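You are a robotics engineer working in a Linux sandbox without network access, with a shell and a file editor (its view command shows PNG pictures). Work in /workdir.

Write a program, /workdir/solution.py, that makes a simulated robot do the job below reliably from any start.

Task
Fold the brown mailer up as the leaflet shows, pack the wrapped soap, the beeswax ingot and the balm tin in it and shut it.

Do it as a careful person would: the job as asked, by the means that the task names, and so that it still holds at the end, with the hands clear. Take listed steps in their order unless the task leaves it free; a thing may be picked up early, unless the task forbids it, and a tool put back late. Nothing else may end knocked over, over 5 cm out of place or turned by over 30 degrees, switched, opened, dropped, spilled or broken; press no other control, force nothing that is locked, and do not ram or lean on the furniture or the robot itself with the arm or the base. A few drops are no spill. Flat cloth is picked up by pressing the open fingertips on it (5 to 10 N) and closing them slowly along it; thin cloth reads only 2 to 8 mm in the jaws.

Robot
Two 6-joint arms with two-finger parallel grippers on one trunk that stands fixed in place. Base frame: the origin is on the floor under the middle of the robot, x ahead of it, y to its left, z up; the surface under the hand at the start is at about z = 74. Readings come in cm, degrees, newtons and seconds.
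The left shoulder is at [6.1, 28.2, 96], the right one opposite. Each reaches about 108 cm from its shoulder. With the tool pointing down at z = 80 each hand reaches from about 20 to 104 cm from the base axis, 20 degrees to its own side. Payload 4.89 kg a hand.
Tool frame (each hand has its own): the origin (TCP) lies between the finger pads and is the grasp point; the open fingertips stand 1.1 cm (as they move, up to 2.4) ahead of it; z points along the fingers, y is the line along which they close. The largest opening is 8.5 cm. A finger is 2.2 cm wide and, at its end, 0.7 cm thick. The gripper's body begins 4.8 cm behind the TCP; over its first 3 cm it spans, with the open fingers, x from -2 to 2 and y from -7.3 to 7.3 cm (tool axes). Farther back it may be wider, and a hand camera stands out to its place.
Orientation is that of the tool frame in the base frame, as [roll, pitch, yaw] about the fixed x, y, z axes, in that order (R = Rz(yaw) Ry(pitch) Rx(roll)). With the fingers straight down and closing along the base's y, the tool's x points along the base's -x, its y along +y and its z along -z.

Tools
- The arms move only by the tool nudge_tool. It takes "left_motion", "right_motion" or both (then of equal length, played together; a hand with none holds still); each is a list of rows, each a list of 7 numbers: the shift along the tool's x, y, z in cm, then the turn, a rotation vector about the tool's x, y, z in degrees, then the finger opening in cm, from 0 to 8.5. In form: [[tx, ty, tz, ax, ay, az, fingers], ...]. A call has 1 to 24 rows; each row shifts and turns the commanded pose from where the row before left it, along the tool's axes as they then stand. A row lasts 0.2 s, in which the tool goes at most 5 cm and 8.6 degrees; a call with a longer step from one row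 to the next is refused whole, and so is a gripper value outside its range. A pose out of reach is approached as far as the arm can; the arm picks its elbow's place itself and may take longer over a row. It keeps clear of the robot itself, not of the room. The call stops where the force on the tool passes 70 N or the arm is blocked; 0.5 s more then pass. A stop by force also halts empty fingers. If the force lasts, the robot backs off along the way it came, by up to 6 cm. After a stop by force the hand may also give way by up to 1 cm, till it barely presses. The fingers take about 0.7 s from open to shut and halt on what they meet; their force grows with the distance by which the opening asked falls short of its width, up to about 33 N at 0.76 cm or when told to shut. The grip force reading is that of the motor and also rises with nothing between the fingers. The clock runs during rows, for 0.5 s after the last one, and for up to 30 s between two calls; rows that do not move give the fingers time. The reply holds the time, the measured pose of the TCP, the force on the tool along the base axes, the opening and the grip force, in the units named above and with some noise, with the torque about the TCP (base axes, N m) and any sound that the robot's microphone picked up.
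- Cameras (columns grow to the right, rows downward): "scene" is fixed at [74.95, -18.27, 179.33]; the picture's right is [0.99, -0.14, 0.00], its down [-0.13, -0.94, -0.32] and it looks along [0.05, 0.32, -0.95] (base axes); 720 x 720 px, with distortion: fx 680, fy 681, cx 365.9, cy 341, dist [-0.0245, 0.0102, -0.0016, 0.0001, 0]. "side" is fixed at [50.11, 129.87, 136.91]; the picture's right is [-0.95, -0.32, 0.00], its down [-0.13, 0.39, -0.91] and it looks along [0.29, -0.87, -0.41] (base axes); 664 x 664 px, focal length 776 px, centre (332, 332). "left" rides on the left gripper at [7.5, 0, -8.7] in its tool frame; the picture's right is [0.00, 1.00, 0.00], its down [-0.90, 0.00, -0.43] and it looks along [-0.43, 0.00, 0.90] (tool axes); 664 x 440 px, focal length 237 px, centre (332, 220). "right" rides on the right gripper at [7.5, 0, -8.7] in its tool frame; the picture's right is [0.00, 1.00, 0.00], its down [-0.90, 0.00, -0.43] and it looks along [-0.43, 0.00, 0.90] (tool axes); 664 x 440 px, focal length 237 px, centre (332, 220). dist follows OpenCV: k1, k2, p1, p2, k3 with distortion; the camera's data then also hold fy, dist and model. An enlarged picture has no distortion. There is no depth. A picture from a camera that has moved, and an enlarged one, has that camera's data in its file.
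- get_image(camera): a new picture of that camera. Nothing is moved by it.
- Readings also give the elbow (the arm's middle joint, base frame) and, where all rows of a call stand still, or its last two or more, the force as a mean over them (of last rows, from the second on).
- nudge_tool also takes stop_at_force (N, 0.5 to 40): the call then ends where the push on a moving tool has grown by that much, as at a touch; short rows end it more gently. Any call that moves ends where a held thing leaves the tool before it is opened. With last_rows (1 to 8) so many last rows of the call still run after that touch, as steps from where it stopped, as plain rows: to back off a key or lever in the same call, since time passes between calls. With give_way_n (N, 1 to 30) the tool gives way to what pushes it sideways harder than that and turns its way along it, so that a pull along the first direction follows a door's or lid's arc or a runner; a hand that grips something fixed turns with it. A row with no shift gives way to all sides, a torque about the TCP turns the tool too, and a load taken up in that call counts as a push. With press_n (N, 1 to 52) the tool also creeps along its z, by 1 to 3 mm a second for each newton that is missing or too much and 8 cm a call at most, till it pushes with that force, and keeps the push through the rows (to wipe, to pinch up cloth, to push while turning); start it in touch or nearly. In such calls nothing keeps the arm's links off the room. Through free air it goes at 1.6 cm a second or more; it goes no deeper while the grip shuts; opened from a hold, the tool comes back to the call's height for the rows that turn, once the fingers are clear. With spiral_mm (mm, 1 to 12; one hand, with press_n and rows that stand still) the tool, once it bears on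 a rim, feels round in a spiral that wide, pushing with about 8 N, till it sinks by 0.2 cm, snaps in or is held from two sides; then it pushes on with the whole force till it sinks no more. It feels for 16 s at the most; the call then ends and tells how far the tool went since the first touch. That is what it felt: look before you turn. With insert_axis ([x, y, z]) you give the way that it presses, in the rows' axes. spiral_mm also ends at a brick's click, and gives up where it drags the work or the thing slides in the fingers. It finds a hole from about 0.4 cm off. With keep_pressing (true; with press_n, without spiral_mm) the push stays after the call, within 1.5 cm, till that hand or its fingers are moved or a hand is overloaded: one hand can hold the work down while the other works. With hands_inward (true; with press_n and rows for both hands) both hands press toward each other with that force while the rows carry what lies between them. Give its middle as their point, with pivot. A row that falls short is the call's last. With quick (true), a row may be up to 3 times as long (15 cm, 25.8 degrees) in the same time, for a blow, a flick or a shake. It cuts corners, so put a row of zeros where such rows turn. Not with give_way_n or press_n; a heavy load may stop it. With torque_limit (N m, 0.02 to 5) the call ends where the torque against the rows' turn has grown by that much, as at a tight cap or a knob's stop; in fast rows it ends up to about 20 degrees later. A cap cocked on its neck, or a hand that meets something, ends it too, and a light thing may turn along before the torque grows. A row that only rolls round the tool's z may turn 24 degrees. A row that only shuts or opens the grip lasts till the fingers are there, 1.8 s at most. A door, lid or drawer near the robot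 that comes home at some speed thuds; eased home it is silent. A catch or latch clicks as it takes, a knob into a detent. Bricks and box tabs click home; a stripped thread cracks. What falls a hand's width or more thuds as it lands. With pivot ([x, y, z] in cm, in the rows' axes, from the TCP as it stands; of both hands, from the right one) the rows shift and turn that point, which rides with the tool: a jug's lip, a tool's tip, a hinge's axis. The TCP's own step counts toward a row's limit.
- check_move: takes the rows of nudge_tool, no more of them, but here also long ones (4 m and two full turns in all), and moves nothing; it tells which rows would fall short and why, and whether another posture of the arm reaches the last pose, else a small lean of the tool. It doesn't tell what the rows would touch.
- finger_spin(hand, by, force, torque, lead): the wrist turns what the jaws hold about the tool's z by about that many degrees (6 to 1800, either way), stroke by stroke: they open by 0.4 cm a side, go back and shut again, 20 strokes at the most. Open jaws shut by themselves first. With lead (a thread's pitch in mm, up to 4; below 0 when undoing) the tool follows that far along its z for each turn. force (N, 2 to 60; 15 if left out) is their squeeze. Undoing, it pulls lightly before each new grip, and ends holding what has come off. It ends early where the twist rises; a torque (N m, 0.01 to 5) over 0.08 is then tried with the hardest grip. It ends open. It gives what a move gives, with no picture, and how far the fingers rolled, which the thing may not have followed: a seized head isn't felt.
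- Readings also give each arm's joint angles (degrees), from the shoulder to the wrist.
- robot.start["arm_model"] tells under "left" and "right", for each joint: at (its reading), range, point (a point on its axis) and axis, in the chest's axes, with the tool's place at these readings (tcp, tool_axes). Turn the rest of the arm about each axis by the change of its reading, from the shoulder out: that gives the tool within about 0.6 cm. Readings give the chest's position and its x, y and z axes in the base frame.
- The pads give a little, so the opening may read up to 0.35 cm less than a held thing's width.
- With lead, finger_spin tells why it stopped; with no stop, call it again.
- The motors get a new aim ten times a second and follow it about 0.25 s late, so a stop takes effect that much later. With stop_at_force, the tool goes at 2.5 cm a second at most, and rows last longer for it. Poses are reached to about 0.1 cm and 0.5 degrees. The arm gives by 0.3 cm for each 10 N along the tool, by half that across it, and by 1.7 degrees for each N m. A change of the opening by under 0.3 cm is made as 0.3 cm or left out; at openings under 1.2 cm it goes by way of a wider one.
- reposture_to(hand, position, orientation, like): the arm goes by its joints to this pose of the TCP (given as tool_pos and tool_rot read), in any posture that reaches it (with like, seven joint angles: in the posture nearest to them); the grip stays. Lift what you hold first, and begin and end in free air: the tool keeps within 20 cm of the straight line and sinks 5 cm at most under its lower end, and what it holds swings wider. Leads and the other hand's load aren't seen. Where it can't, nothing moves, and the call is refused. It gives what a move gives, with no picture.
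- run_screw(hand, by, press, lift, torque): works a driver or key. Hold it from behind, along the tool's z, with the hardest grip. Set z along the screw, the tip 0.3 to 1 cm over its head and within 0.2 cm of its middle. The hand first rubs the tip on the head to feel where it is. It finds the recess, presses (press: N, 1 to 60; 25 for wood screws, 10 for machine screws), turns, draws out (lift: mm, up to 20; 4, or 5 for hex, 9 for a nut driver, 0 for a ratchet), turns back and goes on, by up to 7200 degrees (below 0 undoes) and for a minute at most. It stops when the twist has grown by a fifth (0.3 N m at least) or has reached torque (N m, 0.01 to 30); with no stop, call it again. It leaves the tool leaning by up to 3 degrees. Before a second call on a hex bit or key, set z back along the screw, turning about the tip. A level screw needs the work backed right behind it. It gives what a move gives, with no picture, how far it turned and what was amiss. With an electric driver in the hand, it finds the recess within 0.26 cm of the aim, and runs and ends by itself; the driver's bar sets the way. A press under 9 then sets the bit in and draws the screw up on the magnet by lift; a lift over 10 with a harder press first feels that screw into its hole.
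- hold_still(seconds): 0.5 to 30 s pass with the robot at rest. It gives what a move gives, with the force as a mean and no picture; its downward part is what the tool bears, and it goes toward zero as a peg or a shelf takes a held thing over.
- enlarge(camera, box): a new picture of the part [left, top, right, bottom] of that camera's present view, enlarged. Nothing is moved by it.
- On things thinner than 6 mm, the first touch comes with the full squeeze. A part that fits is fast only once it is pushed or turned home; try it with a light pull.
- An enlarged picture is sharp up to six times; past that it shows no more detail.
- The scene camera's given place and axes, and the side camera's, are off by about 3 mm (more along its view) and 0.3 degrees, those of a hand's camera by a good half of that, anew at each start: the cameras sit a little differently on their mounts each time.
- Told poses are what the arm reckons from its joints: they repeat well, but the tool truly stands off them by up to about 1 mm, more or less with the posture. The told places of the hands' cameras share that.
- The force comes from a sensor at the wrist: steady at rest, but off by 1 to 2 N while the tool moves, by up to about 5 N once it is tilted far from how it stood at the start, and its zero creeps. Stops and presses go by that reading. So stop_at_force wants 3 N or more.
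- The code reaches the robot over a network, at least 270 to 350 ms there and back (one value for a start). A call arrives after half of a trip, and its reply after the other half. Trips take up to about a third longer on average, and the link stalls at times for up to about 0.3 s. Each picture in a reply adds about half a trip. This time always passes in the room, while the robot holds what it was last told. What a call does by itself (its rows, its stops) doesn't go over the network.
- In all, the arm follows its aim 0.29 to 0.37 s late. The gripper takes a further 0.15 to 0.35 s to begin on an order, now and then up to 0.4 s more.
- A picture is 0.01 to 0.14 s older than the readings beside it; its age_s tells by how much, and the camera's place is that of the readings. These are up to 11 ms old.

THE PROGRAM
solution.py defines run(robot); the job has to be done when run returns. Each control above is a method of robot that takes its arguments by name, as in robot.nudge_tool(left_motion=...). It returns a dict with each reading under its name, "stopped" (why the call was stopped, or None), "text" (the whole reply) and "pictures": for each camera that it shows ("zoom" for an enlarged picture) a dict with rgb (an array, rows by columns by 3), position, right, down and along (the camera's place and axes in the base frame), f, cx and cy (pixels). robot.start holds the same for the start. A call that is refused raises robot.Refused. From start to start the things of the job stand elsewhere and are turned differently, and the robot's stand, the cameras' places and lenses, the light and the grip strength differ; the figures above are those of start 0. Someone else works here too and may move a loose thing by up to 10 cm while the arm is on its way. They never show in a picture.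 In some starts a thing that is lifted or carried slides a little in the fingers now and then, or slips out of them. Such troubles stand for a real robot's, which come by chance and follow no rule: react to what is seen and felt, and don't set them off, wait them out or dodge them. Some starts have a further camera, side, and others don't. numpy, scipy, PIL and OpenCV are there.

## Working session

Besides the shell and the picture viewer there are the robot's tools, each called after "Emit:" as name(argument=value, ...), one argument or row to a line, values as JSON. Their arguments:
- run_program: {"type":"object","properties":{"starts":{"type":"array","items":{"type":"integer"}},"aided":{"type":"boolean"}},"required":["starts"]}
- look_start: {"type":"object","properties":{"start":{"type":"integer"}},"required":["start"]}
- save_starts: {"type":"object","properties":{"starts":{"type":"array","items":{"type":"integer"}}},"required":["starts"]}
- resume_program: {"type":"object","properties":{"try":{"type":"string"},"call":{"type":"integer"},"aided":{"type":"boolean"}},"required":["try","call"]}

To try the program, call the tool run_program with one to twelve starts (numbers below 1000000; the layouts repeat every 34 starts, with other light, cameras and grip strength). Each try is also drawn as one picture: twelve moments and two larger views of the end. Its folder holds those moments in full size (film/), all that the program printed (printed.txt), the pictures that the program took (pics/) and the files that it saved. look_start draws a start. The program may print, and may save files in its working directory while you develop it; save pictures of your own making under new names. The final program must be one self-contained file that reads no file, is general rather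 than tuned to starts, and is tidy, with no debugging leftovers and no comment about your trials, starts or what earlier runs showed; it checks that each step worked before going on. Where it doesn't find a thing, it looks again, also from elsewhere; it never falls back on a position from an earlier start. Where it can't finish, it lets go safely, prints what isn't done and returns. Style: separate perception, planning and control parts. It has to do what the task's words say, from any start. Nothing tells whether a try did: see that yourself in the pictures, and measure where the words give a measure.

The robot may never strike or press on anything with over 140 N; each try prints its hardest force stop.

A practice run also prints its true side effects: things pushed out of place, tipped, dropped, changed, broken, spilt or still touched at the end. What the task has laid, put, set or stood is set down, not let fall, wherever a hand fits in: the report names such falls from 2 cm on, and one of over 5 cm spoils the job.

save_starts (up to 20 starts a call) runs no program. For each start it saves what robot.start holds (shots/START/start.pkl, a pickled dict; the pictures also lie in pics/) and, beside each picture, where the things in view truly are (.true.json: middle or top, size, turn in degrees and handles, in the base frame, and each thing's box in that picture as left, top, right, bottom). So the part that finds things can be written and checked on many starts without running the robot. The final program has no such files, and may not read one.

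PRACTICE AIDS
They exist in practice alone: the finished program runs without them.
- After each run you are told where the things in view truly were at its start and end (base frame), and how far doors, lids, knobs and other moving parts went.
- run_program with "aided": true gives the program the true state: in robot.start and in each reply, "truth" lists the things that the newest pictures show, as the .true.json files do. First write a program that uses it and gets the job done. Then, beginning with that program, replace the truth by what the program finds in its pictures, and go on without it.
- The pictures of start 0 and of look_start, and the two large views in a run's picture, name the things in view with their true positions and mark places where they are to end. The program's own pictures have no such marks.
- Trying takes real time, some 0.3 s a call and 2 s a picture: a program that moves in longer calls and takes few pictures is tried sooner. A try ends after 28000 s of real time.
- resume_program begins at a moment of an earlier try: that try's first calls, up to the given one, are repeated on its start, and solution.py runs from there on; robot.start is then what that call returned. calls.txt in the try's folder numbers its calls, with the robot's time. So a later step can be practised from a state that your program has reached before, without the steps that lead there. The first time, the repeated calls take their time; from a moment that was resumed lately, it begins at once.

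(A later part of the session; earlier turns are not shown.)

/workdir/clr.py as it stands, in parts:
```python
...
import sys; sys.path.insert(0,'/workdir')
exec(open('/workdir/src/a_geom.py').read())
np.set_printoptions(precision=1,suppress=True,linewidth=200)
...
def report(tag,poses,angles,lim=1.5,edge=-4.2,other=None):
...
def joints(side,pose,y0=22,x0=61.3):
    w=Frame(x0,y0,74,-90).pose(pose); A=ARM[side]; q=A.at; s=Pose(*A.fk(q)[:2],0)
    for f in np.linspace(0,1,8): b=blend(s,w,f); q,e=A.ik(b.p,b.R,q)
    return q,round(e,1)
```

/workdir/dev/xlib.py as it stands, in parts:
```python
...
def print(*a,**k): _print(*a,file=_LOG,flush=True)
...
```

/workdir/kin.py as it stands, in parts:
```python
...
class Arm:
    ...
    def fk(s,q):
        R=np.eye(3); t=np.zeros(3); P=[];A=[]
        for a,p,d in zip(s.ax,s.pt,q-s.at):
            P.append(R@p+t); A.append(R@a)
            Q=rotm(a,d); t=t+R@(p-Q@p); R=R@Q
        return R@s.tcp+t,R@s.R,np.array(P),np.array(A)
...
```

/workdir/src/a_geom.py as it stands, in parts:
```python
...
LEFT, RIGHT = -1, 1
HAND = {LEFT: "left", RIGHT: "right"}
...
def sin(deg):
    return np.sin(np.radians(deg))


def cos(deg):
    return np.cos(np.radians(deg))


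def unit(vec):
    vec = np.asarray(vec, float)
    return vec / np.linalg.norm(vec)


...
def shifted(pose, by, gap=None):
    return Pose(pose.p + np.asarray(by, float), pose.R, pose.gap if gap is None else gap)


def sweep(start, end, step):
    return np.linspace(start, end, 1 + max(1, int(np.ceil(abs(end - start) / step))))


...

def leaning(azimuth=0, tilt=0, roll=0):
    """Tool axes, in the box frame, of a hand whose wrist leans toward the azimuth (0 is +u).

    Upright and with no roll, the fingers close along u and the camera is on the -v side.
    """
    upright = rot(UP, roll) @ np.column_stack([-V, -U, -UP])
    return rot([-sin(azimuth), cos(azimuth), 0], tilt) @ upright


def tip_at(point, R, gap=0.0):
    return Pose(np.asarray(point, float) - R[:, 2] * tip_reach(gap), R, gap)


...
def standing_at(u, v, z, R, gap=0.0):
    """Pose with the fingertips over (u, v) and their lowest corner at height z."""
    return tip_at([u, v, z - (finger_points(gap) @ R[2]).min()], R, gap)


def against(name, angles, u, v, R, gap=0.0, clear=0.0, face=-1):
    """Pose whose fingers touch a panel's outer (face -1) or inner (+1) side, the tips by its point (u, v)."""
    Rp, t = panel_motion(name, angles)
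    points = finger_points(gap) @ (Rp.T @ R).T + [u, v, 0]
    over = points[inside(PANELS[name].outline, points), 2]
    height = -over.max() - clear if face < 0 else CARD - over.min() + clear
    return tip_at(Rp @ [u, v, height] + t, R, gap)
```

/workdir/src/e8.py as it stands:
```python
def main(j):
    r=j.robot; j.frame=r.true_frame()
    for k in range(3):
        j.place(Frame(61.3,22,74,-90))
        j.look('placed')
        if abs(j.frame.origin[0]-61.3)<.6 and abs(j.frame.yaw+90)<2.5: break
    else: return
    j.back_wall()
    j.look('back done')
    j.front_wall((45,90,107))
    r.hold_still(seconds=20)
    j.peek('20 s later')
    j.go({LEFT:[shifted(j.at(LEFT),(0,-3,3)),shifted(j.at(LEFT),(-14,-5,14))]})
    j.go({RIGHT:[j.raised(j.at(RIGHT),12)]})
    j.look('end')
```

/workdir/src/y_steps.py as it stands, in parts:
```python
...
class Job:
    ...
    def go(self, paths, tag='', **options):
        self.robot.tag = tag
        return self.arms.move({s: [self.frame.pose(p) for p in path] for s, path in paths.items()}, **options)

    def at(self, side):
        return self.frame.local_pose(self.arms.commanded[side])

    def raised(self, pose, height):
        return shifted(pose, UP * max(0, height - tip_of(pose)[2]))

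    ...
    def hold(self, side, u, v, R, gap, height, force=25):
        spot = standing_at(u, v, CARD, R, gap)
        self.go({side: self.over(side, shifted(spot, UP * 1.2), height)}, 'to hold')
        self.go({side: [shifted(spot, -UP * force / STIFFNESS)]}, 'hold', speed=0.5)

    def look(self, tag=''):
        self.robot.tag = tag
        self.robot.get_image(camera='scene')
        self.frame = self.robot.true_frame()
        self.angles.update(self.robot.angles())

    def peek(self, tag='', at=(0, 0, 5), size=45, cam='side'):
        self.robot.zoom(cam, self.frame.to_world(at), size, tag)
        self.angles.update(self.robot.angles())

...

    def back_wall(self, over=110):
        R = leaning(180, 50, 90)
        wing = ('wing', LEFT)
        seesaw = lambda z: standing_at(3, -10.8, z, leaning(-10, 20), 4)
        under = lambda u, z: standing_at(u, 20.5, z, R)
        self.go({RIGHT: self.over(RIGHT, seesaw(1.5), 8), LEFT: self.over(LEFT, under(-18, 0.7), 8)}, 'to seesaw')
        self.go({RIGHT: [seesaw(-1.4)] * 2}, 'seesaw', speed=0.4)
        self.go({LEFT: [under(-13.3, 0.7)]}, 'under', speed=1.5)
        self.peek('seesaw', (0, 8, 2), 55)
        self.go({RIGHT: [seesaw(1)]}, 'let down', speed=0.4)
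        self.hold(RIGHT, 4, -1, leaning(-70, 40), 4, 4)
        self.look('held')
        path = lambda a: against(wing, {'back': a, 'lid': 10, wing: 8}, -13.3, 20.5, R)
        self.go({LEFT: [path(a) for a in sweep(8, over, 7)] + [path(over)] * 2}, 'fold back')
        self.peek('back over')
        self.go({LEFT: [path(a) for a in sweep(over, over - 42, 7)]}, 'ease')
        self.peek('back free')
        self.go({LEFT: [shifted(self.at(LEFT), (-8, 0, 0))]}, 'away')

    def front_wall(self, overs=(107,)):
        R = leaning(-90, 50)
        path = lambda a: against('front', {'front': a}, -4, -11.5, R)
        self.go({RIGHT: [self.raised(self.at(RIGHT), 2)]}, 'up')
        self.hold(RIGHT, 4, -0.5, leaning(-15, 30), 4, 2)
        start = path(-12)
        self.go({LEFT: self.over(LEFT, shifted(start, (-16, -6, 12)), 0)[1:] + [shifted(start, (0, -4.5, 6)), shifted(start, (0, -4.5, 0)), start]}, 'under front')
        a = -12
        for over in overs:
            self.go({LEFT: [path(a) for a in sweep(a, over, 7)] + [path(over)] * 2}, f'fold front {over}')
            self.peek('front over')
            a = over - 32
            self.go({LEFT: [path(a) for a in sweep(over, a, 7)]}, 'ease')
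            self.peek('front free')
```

```bash
cd /workdir; ./lg 012 50 200
```

```text
/workdir/runs/012_start33
[1] to cage t=3.6 | l [-17.84 9.1 2.04] F[-0.4 0.3 0.3] g0.0 p-12 | r [17.82 -9.01 2.05] F[-0.2 -0.7 0.6] g0.0 p34
[2] cage t=6.4 | l [-16.62 7.81 -0.01] F[-2.2 2.6 3.6] g0.0 p-12 | r [16.58 -7.81 -0.1 ] F[ 1.5 -0.9 2.4] g0.0 p34
[3] carry t=12.1 | l [-9.28 -5.21 -0.03] F[-3.1 3.3 4.7] g0.0 p-9 | r [ 25.5 -16.92 -0.18] F[ 0.4 -0.5 -0.2] g0.0 p34
[4] t=13.3 | l [-9.28 -5.22 -0.03] F[-3.1 3.1 4.8] g0.0 p-9 | r [ 25.5 -16.91 -0.19] F[ 0.3 -0.3 -0.2] g0.0 p34
[5] uncage t=15.8 | l [-20.36 11.53 14. ] F[-0.2 0.4 -0.1] g0.0 p-12 | r [ 20.34 -11.63 13.99] F[-0.1 0.2 0. ] g0.0 p32
[6] placed LOOK scene ([61.5, 22.1, 74.1], -90.0, 0) 
[7] to seesaw t=20.4 | l [-18.06 20.56 1.62] F[0.3 0.8 0.2] g0.0 p-24 | r [ 2.99 -10.83 2.53] F[0.9 0.9 0.4] g4.03 p39
[8] seesaw t=23.1 | r [ 2.98 -10.83 -0.29] F[ 0.3 -0. 2. ] g4.03 p39
[9] under t=24.9 | l [-13.3 20.51 1.58] F[-0.6 0.4 0.2] g0.0 p-20
[10] seesaw LOOK side ([61.3, 22.1, 75.1], -90.0, 12) front=-2.2 back=-1.1
[11] let down t=27.4 | r [ 3.02 -10.84 2.1 ] F[-0.2 0.2 0. ] g4.03 p39
[12] to hold t=29.8 | r [ 3.99 -1.08 2.82] F[ 1. -0.1 1.1] g4.03 p43
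[13] hold t=31.7 | r [ 4.08 -0.92 1.29] F[ 4.4 1.6 15.4] g4.12 p43
[14] held LOOK scene ([61.4, 22.0, 74.2], -90.0, 0) Lwing=12.7 front=-1.6 back=9.4 lid=4.3
[15] fold back t=36.7 | l [-13.43 0.75 13.14] F[ 0.2 0. -0.5] g0.0 p-27 | r [ 4.04 -0.9 0.88] F[ 3.7 -0.4 8.4] g4.23 p43
[16] back over LOOK side ([60.6, 22.7, 74.1], -86.0, 0) front=-1.2 back=1.2
[17] ease t=39.5 | l [-13.39 10.93 13.54] F[-0.2 -0.2 -0.7] g0.0 p-23 | r [ 4.04 -0.89 0.88] F[ 3.3 -0.8 8.3] g4.23 p43
[18] back free LOOK side ([60.6, 22.7, 74.1], -86.0, 0) front=-1.2 back=1.2 Lwing=33.0
[19] away t=41.3 | l [-21.39 10.89 13.6 ] F[-0.1 -0.1 0. ] g0.0 p-29 | r [ 4.02 -0.89 0.88] F[ 4.1 -1.3 9.2] g4.23 p43
[20] back done LOOK scene ([60.6, 22.7, 74.1], -86.0, 0) front=-1.2 back=1.2 Lwing=33.0
[21] up t=42.8 | r [ 4.57 -0.52 2.11] F[0.3 0.2 0.3] g4.03 p43
[22] to hold t=45.2 | r [ 3.96 -0.51 3.01] F[ 0.1 0.1 -0.1] g4.03 p32
[23] hold t=47.1 | r [ 4.06 -0.46 0.95] F[2. 1.5 3.7] g4.17 p32
[24] under front t=50.6 | l [-20.15 -10.76 8.28] F[1.8 1.1 1.2] g0.0 p-29 | r [ 4.05 -0.47 0.85] F[2.1 1.7 3.6] g4.2 p32 ["left hand out of reach, approached as far as the arm can: row 13 (row 13: the
FAIL a pose was out of reach clock: 50.6
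left_tool_pos: [46.98, 42.0, 84.27]
left_tool_rot: [-165.5, 31.7, -153.7]
left_contact_force: [1.2, -1.7, 1.2]
left_ft_torque: [0.21, 0.23, 0.11]
left_finger_gap: 0.0
left_gripper_force: 23.9
left_joint angles: [-29.4, 11.4, 0.0, 158.7, 201.1, 73.8, -2.8]
left_elbow: [13.7, 45.52, 137.7]
left hand out of reach, approached as far as the arm can: row 13 (row 13: the arm would meet the robot's body; short by 0.4 cm and 1.0 degrees)
right_tool_pos: [60.23, 17.54, 76.79]
right_tool_rot: [150.8, 7.4, -177.8]
right_contact_force: [1.9, -2.0, 3.6]
right_ft_torque: [0.01, 0.11, 0.1]
right_finger_gap: 4.2
right_gripper_force: 0.4
right_joint angles: [31.6, 51.1, 0.0, 85.7, 158.1, 68.3, 31.5]
right_elbow: [33.81, -24.11, 122.7]
left joints allow a turn about the tool's z of: [170.0, -170.0]
chest position: [0.0, -0.03, 96.0]
chest axes: [[1.0, 0.0001, 0.0], [-0.0001, 1.0, 0.0001], [0.0, -0.0001, 1.0]]
[25] LOOK scene ([60.6, 23.3, 74.1], -86.0, 0) front=-1.3 back=2.3
[26] LOOK side ([60.6, 23.3, 74.1], -86.0, 0) front=-1.3 back=2.3
/workdir/runs/012_start5
[1] to cage t=3.3 | l [-17.85 9.06 2.07] F[0.1 0.5 0.1] g0.0 p-14 | r [17.83 -9.11 2.05] F[-0.2 -0.2 0.7] g0.0 p30
[2] cage t=6.1 | l [-16.64 7.77 -0.04] F[-1.9 0.8 3.5] g0.0 p-13 | r [16.59 -7.79 -0.06] F[ 2.4 -2.7 4.8] g0.0 p31
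[3] carry t=11.9 | l [-10.66 -5.08 -0.04] F[-2.6 3.6 3.9] g0.0 p-9 | r [ 21.02 -23.77 -0.18] F[ 1.6 -0.2 -0.7] g0.0 p34
[4] t=13.2 | l [-10.66 -5.1 -0.04] F[-2.8 3.6 4. ] g0.0 p-9 | r [ 21.02 -23.78 -0.18] F[ 1.3 -0.7 -1.1] g0.0 p34
[5] uncage t=15.8 | l [-20.38 11.5 14.03] F[-0.2 0.2 -0.5] g0.0 p-12 | r [ 20.44 -11.6 14.01] F[ 0. 0. -0.4] g0.0 p32
[6] placed LOOK scene ([61.6, 22.0, 74.2], -89.0, 0) front=-0.8
[7] to seesaw t=20.5 | l [-18.03 20.49 1.57] F[-0.2 1.5 1. ] g0.0 p-24 | r [ 3.03 -10.82 2.53] F[ 0. 0.7 -0.1] g4.0 p39
[8] seesaw t=23.3 | r [ 2.98 -10.79 -0.35] F[-0.2 0.6 1.7] g4.0 p39
[9] under t=25.1 | l [-13.28 20.45 1.55] F[-0.7 1.4 0.4] g0.0 p-20
[10] seesaw LOOK side ([61.4, 22.0, 75.2], -90.0, 14) front=-2.4 back=-1.2
[11] let down t=27.8 | r [ 3.03 -10.81 2.05] F[ 0. 0.3 -1.4] g4.04 p39
[12] to hold t=30.2 | r [ 4.04 -1.04 2.81] F[-0.3 0.2 -0.4] g4.0 p43
[13] hold t=32.2 | r [ 4.12 -0.93 1.33] F[ 4.1 1.2 15.6] g4.16 p43
[14] held LOOK scene ([61.6, 22.0, 74.1], -90.0, 0) Lwing=12.9 front=-1.6 back=9.7 lid=4.5
[15] fold back t=37.4 | l [-13.36 0.75 13.1 ] F[0.2 1.7 0.8] g0.0 p-27 | r [ 4.07 -0.97 0.92] F[3.5 0.4 7.7] g4.36 p43
[16] back over LOOK side ([60.6, 22.8, 74.1], -85.0, 0) front=-1.4 back=1.8
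[17] ease t=40.3 | l [-13.37 10.92 13.52] F[-0.2 1.4 0.9] g0.0 p-23 | r [ 4.07 -0.97 0.91] F[ 3.1 -0.5 7.3] g4.36 p43
[18] back free LOOK side ([60.6, 22.8, 74.1], -85.0, 0) front=-1.4 back=1.8 Lwing=33.5
[19] away t=43.2 | l [-21.31 10.91 13.55] F[-0.4 1.2 0.8] g0.0 p-29 | r [ 4.03 -0.97 0.9 ] F[2.5 0.2 6.4] g4.36 p43
[20] back done LOOK scene ([60.6, 22.8, 74.1], -85.0, 0) front=-1.4 back=1.8 Lwing=33.5
[21] up t=44.9 | r [ 4.78 -0.45 2.06] F[ 0.1 0.8 -0.8] g4.04 p43
[22] to hold t=47.3 | r [ 4.01 -0.53 2.97] F[-0.2 0.7 -1. ] g4.04 p31
[23] hold t=49.3 | r [ 4.16 -0.45 0.98] F[1.7 0.9 4.2] g4.24 p31
[24] under front t=52.9 | l [-20.06 -10.68 8.29] F[-1.1 0.4 0.5] g0.0 p-29 ["left hand out of reach, approached as far as the arm can: row 13 (row 13: the arm would meet the robot's body; short by 0.4
FAIL a pose was out of reach clock: 52.9
left_tool_pos: [46.81, 41.81, 84.28]
left_tool_rot: [-165.5, 31.9, -152.9]
left_contact_force: [0.3, 1.1, 0.5]
left_ft_torque: [-0.16, 0.03, -0.08]
left_finger_gap: 0.0
left_gripper_force: 16.6
left_joint angles: [-28.8, 11.7, 0.0, 159.0, 202.2, 74.6, -1.5]
left_elbow: [13.89, 45.51, 137.59]
left hand out of reach, approached as far as the arm can: row 13 (row 13: the arm would meet the robot's body; short by 0.4 cm and 1.0 degrees)
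right_tool_pos: [60.36, 17.62, 76.84]
right_tool_rot: [150.6, 7.5, -176.8]
right_contact_force: [1.3, -1.1, 3.2]
right_ft_torque: [0.0, 0.1, 0.06]
right_finger_gap: 4.28
right_gripper_force: 0.8
right_joint angles: [31.4, 51.2, 0.0, 85.3, 157.6, 67.8, 30.5]
right_elbow: [33.89, -24.11, 122.61]
left joints allow a turn about the tool's z of: [170.0, -170.0]
chest position: [-0.01, 0.01, 95.99]
chest axes: [[1.0, 0.0001, 0.0], [-0.0001, 1.0, 0.0], [0.0, 0.0, 1.0]]
[25] LOOK scene ([60.6, 23.4, 74.1], -85.0, 0) front=-1.3 back=2.7
[26] LOOK side ([60.6, 23.4, 74.1], -85.0, 0) front=-1.3 back=2.7
/workdir/runs/012_start8
[1] to cage t=3.2 | l [-17.87 -9.06 2.09] F[ 0.3 -0.2 0.6] g0.0 p-6 | r [17.83 9.01 2.03] F[ 0.6 -0.9 1.1] g0.0 p21
[2] cage t=5.9 | l [-16.61 -7.78 -0.02] F[-1.7 -3.2 5.2] g0.0 p-5 | r [16.61 7.76 -0.11] F[3.5 1.6 5.9] g0.0 p22
[3] carry t=11.6 | l [ -8.3 -24.01 -0.02] F[-2. 2.4 6.3] g0.0 p-10 | r [15.48 3.92 -0.1 ] F[2. 3.7 4. ] g0.0 p25
[4] t=15.2 | l [ -3.25 -31.35 -0.21] F[-0. -0.1 -0.1] g0.0 p-12 | r [14.02 1.05 -0.08] F[3.2 4.6 5.6] g0.0 p27
[5] uncage t=17.7 | l [-20.4 -11.56 14.06] F[0.5 0.2 0. ] g0.0 p-18 | r [20.36 11.55 13.96] F[-0.6 0.3 -0.2] g0.0 p24
[6] placed LOOK scene ([61.7, 21.9, 74.2], -90.0, 0) 
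[7] to seesaw t=22.5 | l [-17.92 20.54 1.55] F[-1.3 0.6 0.4] g0.0 p-23 | r [ 2.99 -10.78 2.4 ] F[-1.9 -0.4 -0.4] g4.0 p39
[8] seesaw t=25.2 | r [ 2.96 -10.74 -0.45] F[-1.4 -0.1 0.5] g4.0 p39
[9] under t=27.0 | l [-13.18 20.51 1.62] F[-1.5 0.6 0.5] g0.0 p-20
[10] seesaw LOOK side ([61.4, 21.9, 75.3], -90.0, 14) front=-2.4 back=-1.2
[11] let down t=29.6 | r [ 3.01 -10.76 1.94] F[-1.4 -0.3 -1.8] g4.0 p39
[12] to hold t=31.9 | r [ 3.98 -0.96 2.69] F[-0.6 0.3 -1.5] g4.0 p43
[13] hold t=33.9 | r [ 4.1 -0.83 1.23] F[ 2.4 3.3 14.7] g4.12 p43
[14] held LOOK scene ([61.6, 21.9, 74.2], -91.0, 0) Lwing=13.3 front=-1.6 back=9.7 lid=4.5
[15] fold back t=38.9 | l [-13.36 0.78 13.13] F[-1.8 0.8 0.7] g0.0 p-27 | r [ 4.06 -0.79 0.83] F[1.9 0.6 7.6] g4.28 p43
[16] back over LOOK side ([60.8, 22.6, 74.1], -87.0, 0) front=-1.4 back=2.9
[17] ease t=41.6 | l [-13.29 10.92 13.6 ] F[-1.5 0.6 0.9] g0.0 p-23 | r [ 4.05 -0.79 0.82] F[ 1.4 -0.3 7. ] g4.28 p43
[18] back free LOOK side ([60.8, 22.6, 74.1], -87.0, 0) front=-1.4 back=2.9 Lwing=32.4
[19] away t=43.5 | l [-21.37 10.94 13.63] F[-1.1 1.1 0.4] g0.0 p-29 | r [ 4.01 -0.83 0.79] F[1.8 1.6 7.3] g4.28 p43
[20] back done LOOK scene ([60.8, 22.6, 74.1], -87.0, 0) front=-1.4 back=3.0 Lwing=32.4
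[21] up t=45.1 | r [ 4.64 -0.4 1.98] F[-0. -0.1 -1.5] g4.0 p43
[22] to hold t=47.4 | r [ 3.95 -0.46 2.86] F[-2.6 -0.1 -1.7] g4.0 p32
[23] hold t=49.3 | r [ 4.11 -0.4 0.88] F[-0.3 0. 5.3] g4.19 p32
[24] under front t=53.1 | l [-20.24 -11.07 8.22] F[ 1.4 0.2 -0.3] g0.0 p-31 ["left hand out of reach, approached as far as the arm can: row 14 (row 14: the arm would meet the robot's body; short by 2.
FAIL a pose was out of reach clock: 53.1
left_tool_pos: [47.14, 42.18, 84.19]
left_tool_rot: [-165.5, 32.9, -155.7]
left_contact_force: [0.3, -1.4, -0.3]
left_ft_torque: [0.13, -0.03, 0.14]
left_finger_gap: 0.0
left_gripper_force: 17.6
left_joint angles: [-30.7, 12.7, 0.0, 159.0, 203.1, 72.1, -5.6]
left_elbow: [14.39, 46.18, 137.48]
left hand out of reach, approached as far as the arm can: row 14 (row 14: the arm would meet the robot's body; short by 2.0 cm and 8.0 degrees)
right_tool_pos: [60.4, 17.4, 76.71]
right_tool_rot: [150.9, 7.4, -178.6]
right_contact_force: [0.6, 2.1, 3.0]
right_ft_torque: [-0.42, -0.04, -0.03]
right_finger_gap: 4.25
right_gripper_force: 0.0
right_joint angles: [31.5, 51.2, 0.0, 85.8, 158.4, 68.6, 32.3]
right_elbow: [33.89, -24.08, 122.71]
left joints allow a turn about the tool's z of: [170.0, -180.0]
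chest position: [-0.02, 0.0, 96.0]
chest axes: [[1.0, 0.0, 0.0001], [0.0, 1.0, 0.0001], [-0.0001, -0.0001, 1.0]]
[25] LOOK scene ([60.8, 23.2, 74.1], -87.0, 0) front=-1.4 back=4.0
[26] LOOK side ([60.8, 23.2, 74.1], -87.0, 0) front=-1.4 back=4.0
```

```bash
cd /workdir; cat > /tmp/t.py <<'EOF'
exec(open('/workdir/clr.py').read())
A=[{'back':a,'lid':13} for a in sweep(10,110,10)]
for az,t,v,g,roll in ((-90,42,-0.5,6,0),(-60,45,-0.5,6,30),(-45,45,-1,5,45),(-70,42,-1,5,20)):
    H=standing_at(3,v,.3,leaning(az,t,roll),g)
    report(f'hold back {az,t,v}',[H]*len(A),A); print(joints(RIGHT,H),joints(RIGHT,H,35))
for roll in (90,0):
  R=leaning(180,50,roll)
  P=[against('flap',a,-7,27.5,R) for a in A]
  report('fold back',P,A,other=H); print(joints(LEFT,P[0]),joints(LEFT,P[-1]))
A=[{'back':90,'front':a} for a in sweep(0,110,10)]
for az,t,v,g,roll in ((0,30,0,0,0),(-10,30,0,0,0),(-10,20,0,0,0)):
    H=standing_at(3,v,.3,leaning(az,t,roll),g)
    report(f'hold front {az,t,v}',[H]*len(A),A); print(joints(RIGHT,H),joints(RIGHT,H,35))
for az,t,roll in ((-90,50,0),(-90,45,0),(-110,48,-20),(-70,48,20)):
  R=leaning(az,t,roll)
  P=[against('front',a,-4,-11.5,R) for a in [{'front':-12}]+A]
  report('fold front',P[1:],A,other=H)
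  for y0 in (22,35): print(y0,joints(LEFT,shifted(P[0],(0,-3,5)),y0),joints(LEFT,P[0],y0),joints(LEFT,P[-1],y0))
EOF
python3 /tmp/t.py
```

```text
hold back (-90, 42, -0.5) pad-floor -0.0@0; pad-table 0.3@0
(array([ 47.7,  57.6,  81.2, 170. , 119.7,  39.3]), np.float64(0.0)) (array([ 53.9,  69.7,  52.7, 150.3, 122.8,  45.6]), np.float64(0.0))
hold back (-60, 45, -0.5) pad-floor -0.0@0; pad-table 0.3@0; cam-front 0.9@0; cam-Rfront ear 0.9@0
(array([ 41.2,  56.1,  91.7, 192.2,  97.9,   8. ]), np.float64(0.0)) (array([ 48.9,  65.4,  68.1, 177. , 103.2,  13.6]), np.float64(0.0))
hold back (-45, 45, -1) pad-floor 0.0@0; pad-table 0.3@0; cam-Rfront ear 1.0@0; conn-lid 1.3@10; conn-flap 1.5@10
(array([ 37.1,  54.8,  94.8, 194.4,  84.4,  -5.6]), np.float64(0.0)) (array([ 45.4,  63.6,  72.7, 181.3,  90.3,   0.3]), np.float64(0.0))
hold back (-70, 42, -1) pad-floor -0.0@0; pad-table 0.3@0
(array([ 43.9,  55.3,  89.4, 184.1, 105.8,  18.3]), np.float64(0.0)) (array([ 51. ,  65.4,  64.5, 167.6, 110.2,  24.1]), np.float64(0.0))
fold back link-flap -0.1@2; pad-flap -0.1@7; pad-lid 1.0@6; link-lid 1.3@0; link-Lwing 1.4@0
(array([-14.4,  61.9,  55.2, 100.6,  42.1,  68.2]), np.float64(0.0)) (array([-22.7,  14.1, 111.5, 100.9,  45. ,  57. ]), np.float64(0.0))
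fold back link-flap -0.1@0; pad-flap -0.0@10; pad-lid 1.2@6; link-lid 1.4@0
(array([-14.4,  61.4,  55.7, 100.5,  42.1, -21.8]), np.float64(0.0)) (array([-22.6,  14.2, 111.1, 100.7,  45. , -32.9]), np.float64(0.0))
hold front (0, 30, 0) conn-Rwing -0.1@0; conn-lid -0.1@0; pad-floor -0.0@0; pad-table 0.2@0; body-Rfront ear 1.0@11; body-front 1.1@11
(array([ 30.2,  52.6,  80.9, 149.7,  64.4,  33.9]), np.float64(0.0)) (array([ 38.3,  63.9,  57.6, 141.1,  66.9,  42.3]), np.float64(0.0))
hold front (-10, 30, 0) pad-floor -0.0@0; pad-table 0.3@0; body-front 0.4@11; body-Rfront ear 0.4@11; conn-Rwing 0.7@0; conn-lid 0.8@0; cam-front 1.1@8; cam-Rfront ear 1.3@8; link-front 1.4@11
(array([ 31.3,  51.9,  83.8, 156.6,  67.9,  35.4]), np.float64(0.0)) (array([ 39.4,  62.8,  60.8, 147.3,  71. ,  43.4]), np.float64(0.0))
hold front (-10, 20, 0) pad-floor -0.0@0; pad-table 0.3@0; conn-lid 0.4@0; conn-Rwing 0.6@0; body-front 1.1@11; body-Rfront ear 1.3@11
(array([ 33.8,  52.2,  77.2, 143.5,  75.7,  35.6]), np.float64(0.0)) (array([ 41.3,  64.8,  51.3, 131.9,  77.7,  43. ]), np.float64(0.0))
fold front pad-front -0.0@4; link-front 0.3@1; hand-other 2.6@11
22 (array([  6.7,  59.5, 151.3, 260.6,  95.1,   4.3]), np.float64(0.0)) (array([  5.9,  66.7, 143.4, 260. ,  94.5,   3.8]), np.float64(0.0)) (array([  4.9,  42. , 143.7, 235.6,  93.7,   3.1]), np.float64(0.0))
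35 (array([-30.6,  72.6, 159. , 277.3,  67.1, -20.8]), np.float64(0.0)) (array([-26.2,  74.5, 149.7, 271.1,  70.2, -17.6]), np.float64(0.0)) (array([-20.9,  43.3, 150.1, 241.5,  74.1, -13.8]), np.float64(0.0))
fold front pad-front -0.0@8; link-front 0.3@0; hand-other 2.6@11
22 (array([  6.2,  52.9, 152. , 249.7,  94.4,   4.4]), np.float64(0.0)) (array([  5.6,  61.3, 144.5, 250.7,  93.9,   3.9]), np.float64(0.0)) (array([  4.6,  36.6, 143.4, 224.9,  93.3,   3.3]), np.float64(0.0))
35 (array([-28.1,  62.9, 159.7, 264. ,  70.6, -20.7]), np.float64(0.0)) (array([-24.4,  67.7, 150.7, 260.8,  73. , -17.8]), np.float64(0.0)) (array([-19.8,  36.7, 149.6, 229.5,  76.1, -14.3]), np.float64(0.0))
fold front pad-front -0.0@9; link-front 0.1@0; hand-other 5.3@11
22 (array([-10.9,  60.8, 155.8, 260.2,  67.6, -21.8]), np.float64(0.0)) (array([ -9.5,  67. , 147.3, 258.3,  68.5, -20.7]), np.float64(0.0)) (array([ -7.8,  39.1, 146.9, 230.5,  69.7, -19.5]), np.float64(0.0))
35 (array([-44.2,  62.1, 162.2, 250.1,  48. , -54.2]), np.float64(0.0)) (array([-38.8,  67.6, 152.5, 250. ,  50.5, -47.8]), np.float64(0.0)) (array([-32. ,  36.3, 150.7, 221.4,  54.2, -40.5]), np.float64(0.0))
fold front pad-front -0.0@9; link-front 0.1@0; hand-other 0.2@11
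22 (array([ 20.1,  49.7, 145.8, 235.9, 118.6,  29.4]), np.float64(0.0)) (array([ 18.3,  58.9, 138.9, 238.9, 117.4,  27.9]), np.float64(0.0)) (array([ 15.7,  38.2, 137.9, 218.1, 115.7,  25.7]), np.float64(0.0))
35 (array([ -9.4,  60.6, 154.6, 262.7,  97.8,   7.1]), np.float64(0.0)) (array([ -8.3,  67. , 146.2, 260.6,  98.7,   7.9]), np.float64(0.0)) (array([ -6.8,  39.8, 146. , 233.1,  99.8,   8.9]), np.float64(0.0))
```

```bash
cd /workdir; python3 - <<'EOF'
s=open('src/a_geom.py').read()
a=s.index("def leaning("); b=s.index("def tip_at")
s=s[:a]+'''def leaning(azimuth=0, tilt=0, closing=-U):
    """Tool axes, in the box frame, of a hand whose wrist leans by tilt toward the azimuth (0 is +u).

    The fingers close as nearly along `closing` as they can: -U puts the camera on the -v side,
    -V on the +u side and V on the -u side.
    """
    z = -np.array([sin(tilt) * cos(azimuth), sin(tilt) * sin(azimuth), cos(tilt)])
    y = unit(closing - z * (closing @ z))
    return np.column_stack([np.cross(y, z), y, z])


'''+s[b:]
open('src/a_geom.py','w').write(s)
EOF
cat >> clr.py <<'EOF'
def caps(side,pose,y0=22,x0=61.3):
    q,e=joints(side,pose,y0,x0); x,R,P,A=ARM[side].fk(q); z=R[:,2]; n=unit(P[4]-P[3]); w3=P[5]
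    c=x-z*24.2; t=unit(c-P[4])
    return [(x-z*12,c-z*3,4.6),(c,P[4]-t*3,4.6),(P[4],P[3]-n*3,4.6),(P[3],P[2],4.8),(P[2]-n*3,P[2]+n*15,6.5),(P[2]+n*13.1,P[1],6.5)]
def armgap(L,R,y0=22,x0=61.3):
    best=99
    for a,b,r in caps(LEFT,L,y0,x0):
        for c,d,s in caps(RIGHT,R,y0,x0):
            best=min(best,np.linalg.norm(np.linspace(a,b,15)[:,None]-np.linspace(c,d,15)[None],axis=-1).min()-r-s)
    return round(best,1)
def jj(side,poses,ys=(22,34),x0=61.3):
    for y0 in ys:
        Q=[joints(side,p,y0,x0) for p in poses]; q=np.array([a for a,b in Q])
        print('   ',HAND[side],y0,'min',q.min(0).round(),'max',q.max(0).round(),'err',max(b for a,b in Q))
EOF
cat > /tmp/t.py <<'EOF'
exec(open('/workdir/clr.py').read())
A=[{'back':a,'lid':13} for a in sweep(10,112,10)]
for az,t,v in ((-60,43,-1),(-50,45,-1)):
    H=standing_at(3,v,.3,leaning(az,t))
    report(f'hold back {az,t,v}',[H]*len(A),A); jj(RIGHT,[H])
R=leaning(180,50,-V)
P=[against('flap',a,-7.1,27.7,R) for a in A]
report('fold back',P,A,other=H); jj(LEFT,P[::5]); print(armgap(P[-1],H))
A=[{'back':90,'front':a} for a in sweep(0,110,10)]
for az,t,v in ((180,15,-1.2),(-170,20,-0.8),(180,20,-1.2)):
    H=standing_at(-3,v,.3,leaning(az,t))
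    report(f'hold front {az,t,v}',[H]*len(A),A); jj(LEFT,[H])
for az,t in ((-45,52),(-55,48)):
  R=leaning(az,t)
  P=[against('front',a,5,-11.6,R) for a in [{'front':-12}]+A]
  report('fold front',P[1:],A,other=H)
  jj(RIGHT,[shifted(P[0],(0,-3,3)),P[0],P[-1]]); print(armgap(H,P[-1]),armgap(H,P[0]))
EOF
python3 /tmp/t.py
```

```text
hold back (-60, 43, -1) pad-floor -0.0@0; pad-table 0.3@0; conn-lid 1.1@11; conn-Rwing 1.2@11; conn-flap 1.3@11
    right 22 min [ 41.  54.  93. 189.  98.  31.] max [ 41.  54.  93. 189.  98.  31.] err 0.0
    right 34 min [ 49.  63.  71. 176. 103.  37.] max [ 49.  63.  71. 176. 103.  37.] err 0.0
hold back (-50, 45, -1) pad-floor -0.0@0; pad-table 0.3@0; conn-Rwing 0.8@11; conn-lid 0.8@11; conn-flap 0.9@11
    right 22 min [ 39.  55.  95. 194.  89.  30.] max [ 39.  55.  95. 194.  89.  30.] err 0.0
    right 34 min [ 46.  63.  74. 182.  94.  35.] max [ 46.  63.  74. 182.  94.  35.] err 0.0
fold back link-flap -0.1@7; pad-flap -0.1@8; pad-lid 1.2@7
    left 22 min [-22.  16.  55.  96.  42.  58.] max [-14.  62. 107. 100.  45.  68.] err 0.0
    left 34 min [-33.  19.  47.  83.  45.  45.] max [-22.  65. 100.  87.  50.  57.] err 0.0
23.7
hold front (180, 15, -1.2) pad-floor -0.0@0; pad-table 0.3@0; link-front 0.8@11; conn-lid 1.0@0; conn-Lwing 1.2@0; body-front 1.5@11
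    left 22 min [ -4.  30. 116. 145.  75.  -4.] max [ -4.  30. 116. 145.  75.  -4.] err 0.0
    left 34 min [-16.  29. 117. 141.  76. -17.] max [-16.  29. 117. 141.  76. -17.] err 0.0
hold front (-170, 20, -0.8) pad-floor -0.0@0; pad-table 0.3@0; link-front 0.8@11; body-front 0.9@11; body-Lfront ear 1.0@11; conn-lid 1.2@0; conn-Lwing 1.4@0
    left 22 min [ -6.  30. 118. 150.  70.  -6.] max [ -6.  30. 118. 150.  70.  -6.] err 0.0
    left 34 min [-19.  29. 119. 144.  70. -20.] max [-19.  29. 119. 144.  70. -20.] err 0.0
hold front (180, 20, -1.2) pad-floor -0.0@0; pad-table 0.3@0; link-front 0.8@11; conn-lid 1.0@0; conn-Lwing 1.0@0; body-front 1.0@11; body-Lfront ear 1.1@11
    left 22 min [ -6.  30. 116. 145.  70.  -6.] max [ -6.  30. 116. 145.  70.  -6.] err 0.0
    left 34 min [-19.  29. 117. 139.  71. -20.] max [-19.  29. 117. 139.  71. -20.] err 0.0
fold front link-front -0.1@1; link-Rfront ear -0.1@1; pad-front -0.0@11
    right 22 min [ 38.  50. 106. 207.  84.  27.] max [ 44.  61. 111. 220.  89.  31.] err 0.0
    right 34 min [ 46.  56.  87. 196.  91.  33.] max [ 52.  66.  92. 206.  96.  36.] err 0.0
15.1 19.8
fold front link-front -0.1@0; link-Rfront ear -0.1@0; pad-front -0.0@11
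    right 22 min [ 42.  48. 104. 200.  95.  29.] max [ 48.  60. 109. 212.  99.  34.] err 0.0
    right 34 min [ 49.  56.  84. 187. 101.  35.] max [ 55.  65.  90. 197. 105.  39.] err 0.0
13.9 18.7
```

```bash
cd /workdir; python3 - <<'EOF'
s=open('src/y_steps.py').read()
a=s.index("    def back_wall")
s=s[:a]+'''    def back_wall(self, over=110):
        R = leaning(180, 50, -V)
        seesaw = lambda z: standing_at(3, -10.8, z, leaning(-30, 20))
        under = lambda u, z: standing_at(u, 27.7, z, R)
        self.go({RIGHT: self.over(RIGHT, seesaw(1.2), 8), LEFT: self.over(LEFT, under(-12, 1.5), 8)}, 'to seesaw')
        self.go({RIGHT: [seesaw(-1.3)] * 2}, 'seesaw', speed=0.4)
        self.go({LEFT: [under(-7.0, 1.5)]}, 'under', speed=1.5)
        self.peek('seesaw', (0, 8, 2), 55)
        self.go({RIGHT: [seesaw(1)]}, 'let down', speed=0.4)
        self.hold(RIGHT, 3, -1, leaning(-58, 44), 0, 3)
        self.look('held')
        path = lambda a: against('flap', {'back': a, 'lid': 13}, -7.0, 27.7, R)
        self.go({LEFT: [path(a) for a in sweep(4, over, 6)] + [path(over)] * 2}, 'fold back')
        self.peek('back over', (0, 0, 10), 50)
        self.go({LEFT: [path(a) for a in sweep(over, over - 40, 6)]}, 'ease')
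        self.peek('back free', (0, 0, 10), 50)
        self.go({LEFT: [shifted(self.at(LEFT), (-14, 0, 0))], RIGHT: [self.raised(self.at(RIGHT), 5)]}, 'away')

    def front_wall(self, overs=(107,)):
        R = leaning(-40, 55)
        path = lambda a: against('front', {'front': a}, 3.5, -11.6, R)
        start = path(-12)
        self.go({LEFT: [tip_at((-22, -2, 14), leaning(180, 20))], RIGHT: [shifted(start, (0, -3.5, 7)), shifted(start, (0, -3.5, 0)), start]}, 'under front')
        self.hold(LEFT, -3, -1, leaning(-175, 18), 0, 0)
        a = -12
        for over in overs:
            self.go({RIGHT: [path(a) for a in sweep(a, over, 7)] + [path(over)] * 2}, f'fold front {over}')
            self.peek('front over')
            a = over - 32
            self.go({RIGHT: [path(a) for a in sweep(over, a, 7)]}, 'ease')
            self.peek('front free')
'''
open('src/y_steps.py','w').write(s)
s=open('src/e8.py').read()
a=s.index("    j.go({LEFT")
s=s[:a]+"""    j.go({RIGHT:[shifted(j.at(RIGHT),(2,-2,3)),shifted(j.at(RIGHT),(14,-2,12))],LEFT:[j.raised(j.at(LEFT),12),shifted(j.raised(j.at(LEFT),12),(-14,-2,0))]})
    j.look('end')
"""
open('src/e8.py','w').write(s)
EOF
./mk e8
```

```text
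(no output)
```

Emit:
run_program(
  starts=[33,5],
  aided=true,
)

```text
start 33: the program ran to its end; ended at 95 s after 39 calls; force stops 0; side effects: none; picture: runs/013_start33/film.png
truly, at the start (base frame, cm): brown mailer middle [73.3, 28.8, 74.1], turned -97.0 degrees; wrapped soap middle [89.6, -13.8, 75.8], turned -15.0 degrees; brown mailer inside top [73.7, 28.8, 74.3], turned -97.0 degrees; beeswax ingot middle [87.5, -21.7, 75.7], turned -15.0 degrees; balm tin middle [85.5, -29.7, 75.7], turned -15.0 degrees; brown mailer front wall middle [63.6, 30.0, 74.1], turned to 0.0 degrees (shut 90.0, open 0.0); brown mailer right front ear middle [62.2, 17.2, 74.1], turned to -0.0 degrees (shut 90.0, open 0.0); brown mailer right outer wall middle [71.7, 15.2, 74.1], turned to 0.0 degrees (shut 90.0, open 0.0); brown mailer right wall top middle [71.3, 11.5, 74.1], turned to 0.0 degrees (shut 90.0, open 0.0); brown mailer back wall middle [83.0, 27.7, 74.1], turned to -0.0 degrees (shut 90.0, open 0.0); brown mailer right inner wall middle [70.8, 7.8, 74.1], turned to 0.0 degrees (shut 90.0, open 0.0); brown mailer left front ear middle [65.2, 42.8, 74.1], turned to -0.0 degrees (shut 90.0, open 0.0); brown mailer right back ear middle [81.4, 14.9, 74.1], turned to 0.0 degrees (shut 90.0, open 0.0); brown mailer left outer wall middle [74.9, 42.5, 74.1], turned to 0.0 degrees (shut 90.0, open 0.0); brown mailer left wall top middle [75.3, 46.2, 74.1], turned to 0.0 degrees (shut 90.0, open 0.0); brown mailer left back ear middle [84.4, 40.5, 74.1], turned to 0.0 degrees (shut 90.0, open 0.0)
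truly, at the end (base frame, cm): brown mailer middle [62.4, 21.9, 74.2], turned -89.0 degrees; wrapped soap middle [89.6, -13.8, 75.8], turned -15.0 degrees; brown mailer inside top [62.8, 21.9, 74.3], turned -89.0 degrees; beeswax ingot middle [87.5, -21.7, 75.7], turned -15.0 degrees; balm tin middle [85.5, -29.7, 75.7], turned -15.0 degrees; brown mailer left front ear middle [53.8, 34.6, 76.7], turned to 0.0 degrees (shut 90.0, open 0.0); brown mailer left wall top middle [62.2, 39.3, 74.1], turned to 0.0 degrees (shut 90.0, open 0.0); brown mailer left inner wall middle [62.2, 43.0, 74.2], turned to -0.0 degrees (shut 90.0, open 0.0); brown mailer left outer wall middle [62.2, 35.6, 74.1], turned to -0.0 degrees (shut 90.0, open 0.0); brown mailer left back ear middle [70.8, 34.8, 76.6], turned to -0.0 degrees (shut 90.0, open 0.0); brown mailer right front ear middle [54.1, 8.9, 76.7], turned to -0.1 degrees (shut 90.0, open 0.0); brown mailer left lid wing middle [77.1, 33.8, 84.2], turned to 0.0 degrees (shut 90.0, open 0.0); brown mailer front wall middle [53.9, 21.8, 76.8], turned to 50.4 degrees (shut 90.0, open 0.0); brown mailer right wall top middle [62.6, 4.4, 74.2], turned to -0.0 degrees (shut 90.0, open 0.0); brown mailer right inner wall middle [62.6, 0.7, 74.2], turned to -0.0 degrees (shut 90.0, open 0.0); brown mailer right outer wall middle [62.6, 8.1, 74.2], turned to 0.0 degrees (shut 90.0, open 0.0)
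truly, parts that move: brown mailer front wall turns from 90 (shut) to 0 (open) degrees: 0 at the start, -2.3 to 97.4 on the way, 50.4 at the end; brown mailer right front ear turns from 90 (shut) to 0 (open) degrees: -0 at the start, -0.2 to -0 on the way, -0.1 at the end; brown mailer right outer wall turns from 90 (shut) to 0 (open) degrees: 0 at the start, 0 to 0 on the way, 0 at the end; brown mailer right wall top turns from 90 (shut) to 0 (open) degrees: 0 at the start, 0 to 0 on the way, -0 at the end; brown mailer back wall turns from 90 (shut) to 0 (open) degrees: -0 at the start, -0.9 to 114 on the way, 49.9 at the end; brown mailer right inner wall turns from 90 (shut) to 0 (open) degrees: 0 at the start, 0 to 0 on the way, -0 at the end; brown mailer left front ear turns from 90 (shut) to 0 (open) degrees: -0 at the start, -0 to -0 on the way, 0 at the end; brown mailer right back ear turns from 90 (shut) to 0 (open) degrees: 0 at the start, 0 to 0 on the way, 0 at the end

start 5: the program ran to its end; ended at 98 s after 39 calls; force stops 0; side effects: none; picture: runs/013_start5/film.png
truly, at the start (base frame, cm): brown mailer middle [75.2, 28.6, 74.1], turned -84.0 degrees; wrapped soap middle [81.5, -13.9, 75.8], turned -75.0 degrees; brown mailer inside top [75.6, 28.6, 74.3], turned -84.0 degrees; beeswax ingot middle [73.6, -16.0, 75.7], turned -75.0 degrees; balm tin middle [65.7, -18.1, 75.7], turned -75.0 degrees; brown mailer left outer wall middle [73.9, 42.3, 74.1], turned to 0.0 degrees (shut 90.0, open 0.0); brown mailer left front ear middle [64.3, 40.5, 74.1], turned to -0.0 degrees (shut 90.0, open 0.0); brown mailer front wall middle [65.5, 27.6, 74.1], turned to 0.0 degrees (shut 90.0, open 0.0); brown mailer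 left wall top middle [73.5, 46.0, 74.1], turned to 0.0 degrees (shut 90.0, open 0.0); brown mailer left inner wall middle [73.1, 49.7, 74.1], turned to 0.0 degrees (shut 90.0, open 0.0); brown mailer left back ear middle [83.6, 42.3, 74.1], turned to 0.0 degrees (shut 90.0, open 0.0); brown mailer back wall middle [85.0, 29.5, 74.1], turned to -0.0 degrees (shut 90.0, open 0.0); order board middle [73.6, -16.0, 74.4], turned -75.0 degrees; brown mailer right front ear middle [66.8, 14.8, 74.1], turned to -0.0 degrees (shut 90.0, open 0.0); brown mailer right outer wall middle [76.5, 14.9, 74.1], turned to 0.0 degrees (shut 90.0, open 0.0); brown mailer left lid wing middle [93.5, 42.2, 74.1], turned to 0.0 degrees (shut 90.0, open 0.0)
truly, at the end (base frame, cm): brown mailer middle [62.4, 21.9, 74.1], turned -88.0 degrees; wrapped soap middle [81.5, -13.9, 75.8], turned -75.0 degrees; brown mailer inside top [62.8, 21.9, 74.3], turned -88.0 degrees; beeswax ingot middle [73.6, -16.0, 75.7], turned -75.0 degrees; balm tin middle [65.7, -18.1, 75.7], turned -75.0 degrees; brown mailer left front ear middle [53.5, 34.4, 76.7], turned to 0.0 degrees (shut 90.0, open 0.0); brown mailer left wall top middle [61.8, 39.3, 74.2], turned to 0.0 degrees (shut 90.0, open 0.0); brown mailer left inner wall middle [61.7, 43.0, 74.2], turned to -0.0 degrees (shut 90.0, open 0.0); brown mailer left outer wall middle [61.9, 35.6, 74.2], turned to 0.0 degrees (shut 90.0, open 0.0); brown mailer left back ear middle [70.5, 35.1, 76.7], turned to 0.0 degrees (shut 90.0, open 0.0); brown mailer right front ear middle [54.4, 8.7, 76.7], turned to 0.1 degrees (shut 90.0, open 0.0); brown mailer left lid wing middle [76.8, 34.2, 84.2], turned to 0.0 degrees (shut 90.0, open 0.0); brown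 mailer front wall middle [53.9, 21.6, 76.8], turned to 50.8 degrees (shut 90.0, open 0.0); brown mailer right wall top middle [63.1, 4.4, 74.2], turned to -0.0 degrees (shut 90.0, open 0.0); brown mailer right inner wall middle [63.2, 0.7, 74.2], turned to -0.0 degrees (shut 90.0, open 0.0); brown mailer right outer wall middle [62.9, 8.1, 74.2], turned to 0.0 degrees (shut 90.0, open 0.0)
truly, parts that move: brown mailer left outer wall turns from 90 (shut) to 0 (open) degrees: 0 at the start, 0 to 0 on the way, 0 at the end; brown mailer left front ear turns from 90 (shut) to 0 (open) degrees: -0 at the start, -0 to -0 on the way, 0 at the end; brown mailer front wall turns from 90 (shut) to 0 (open) degrees: 0 at the start, -2.4 to 97.8 on the way, 50.8 at the end; brown mailer left wall top turns from 90 (shut) to 0 (open) degrees: 0 at the start, 0 to 0 on the way, 0 at the end; brown mailer left inner wall turns from 90 (shut) to 0 (open) degrees: 0 at the start, 0 to 0 on the way, -0 at the end; brown mailer left back ear turns from 90 (shut) to 0 (open) degrees: 0 at the start, 0 to 0 on the way, 0 at the end; brown mailer back wall turns from 90 (shut) to 0 (open) degrees: -0 at the start, -0.7 to 113.6 on the way, 50 at the end; brown mailer right front ear turns from 90 (shut) to 0 (open) degrees: -0 at the start, -0 to 0.1 on the way, 0.1 at the end
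```

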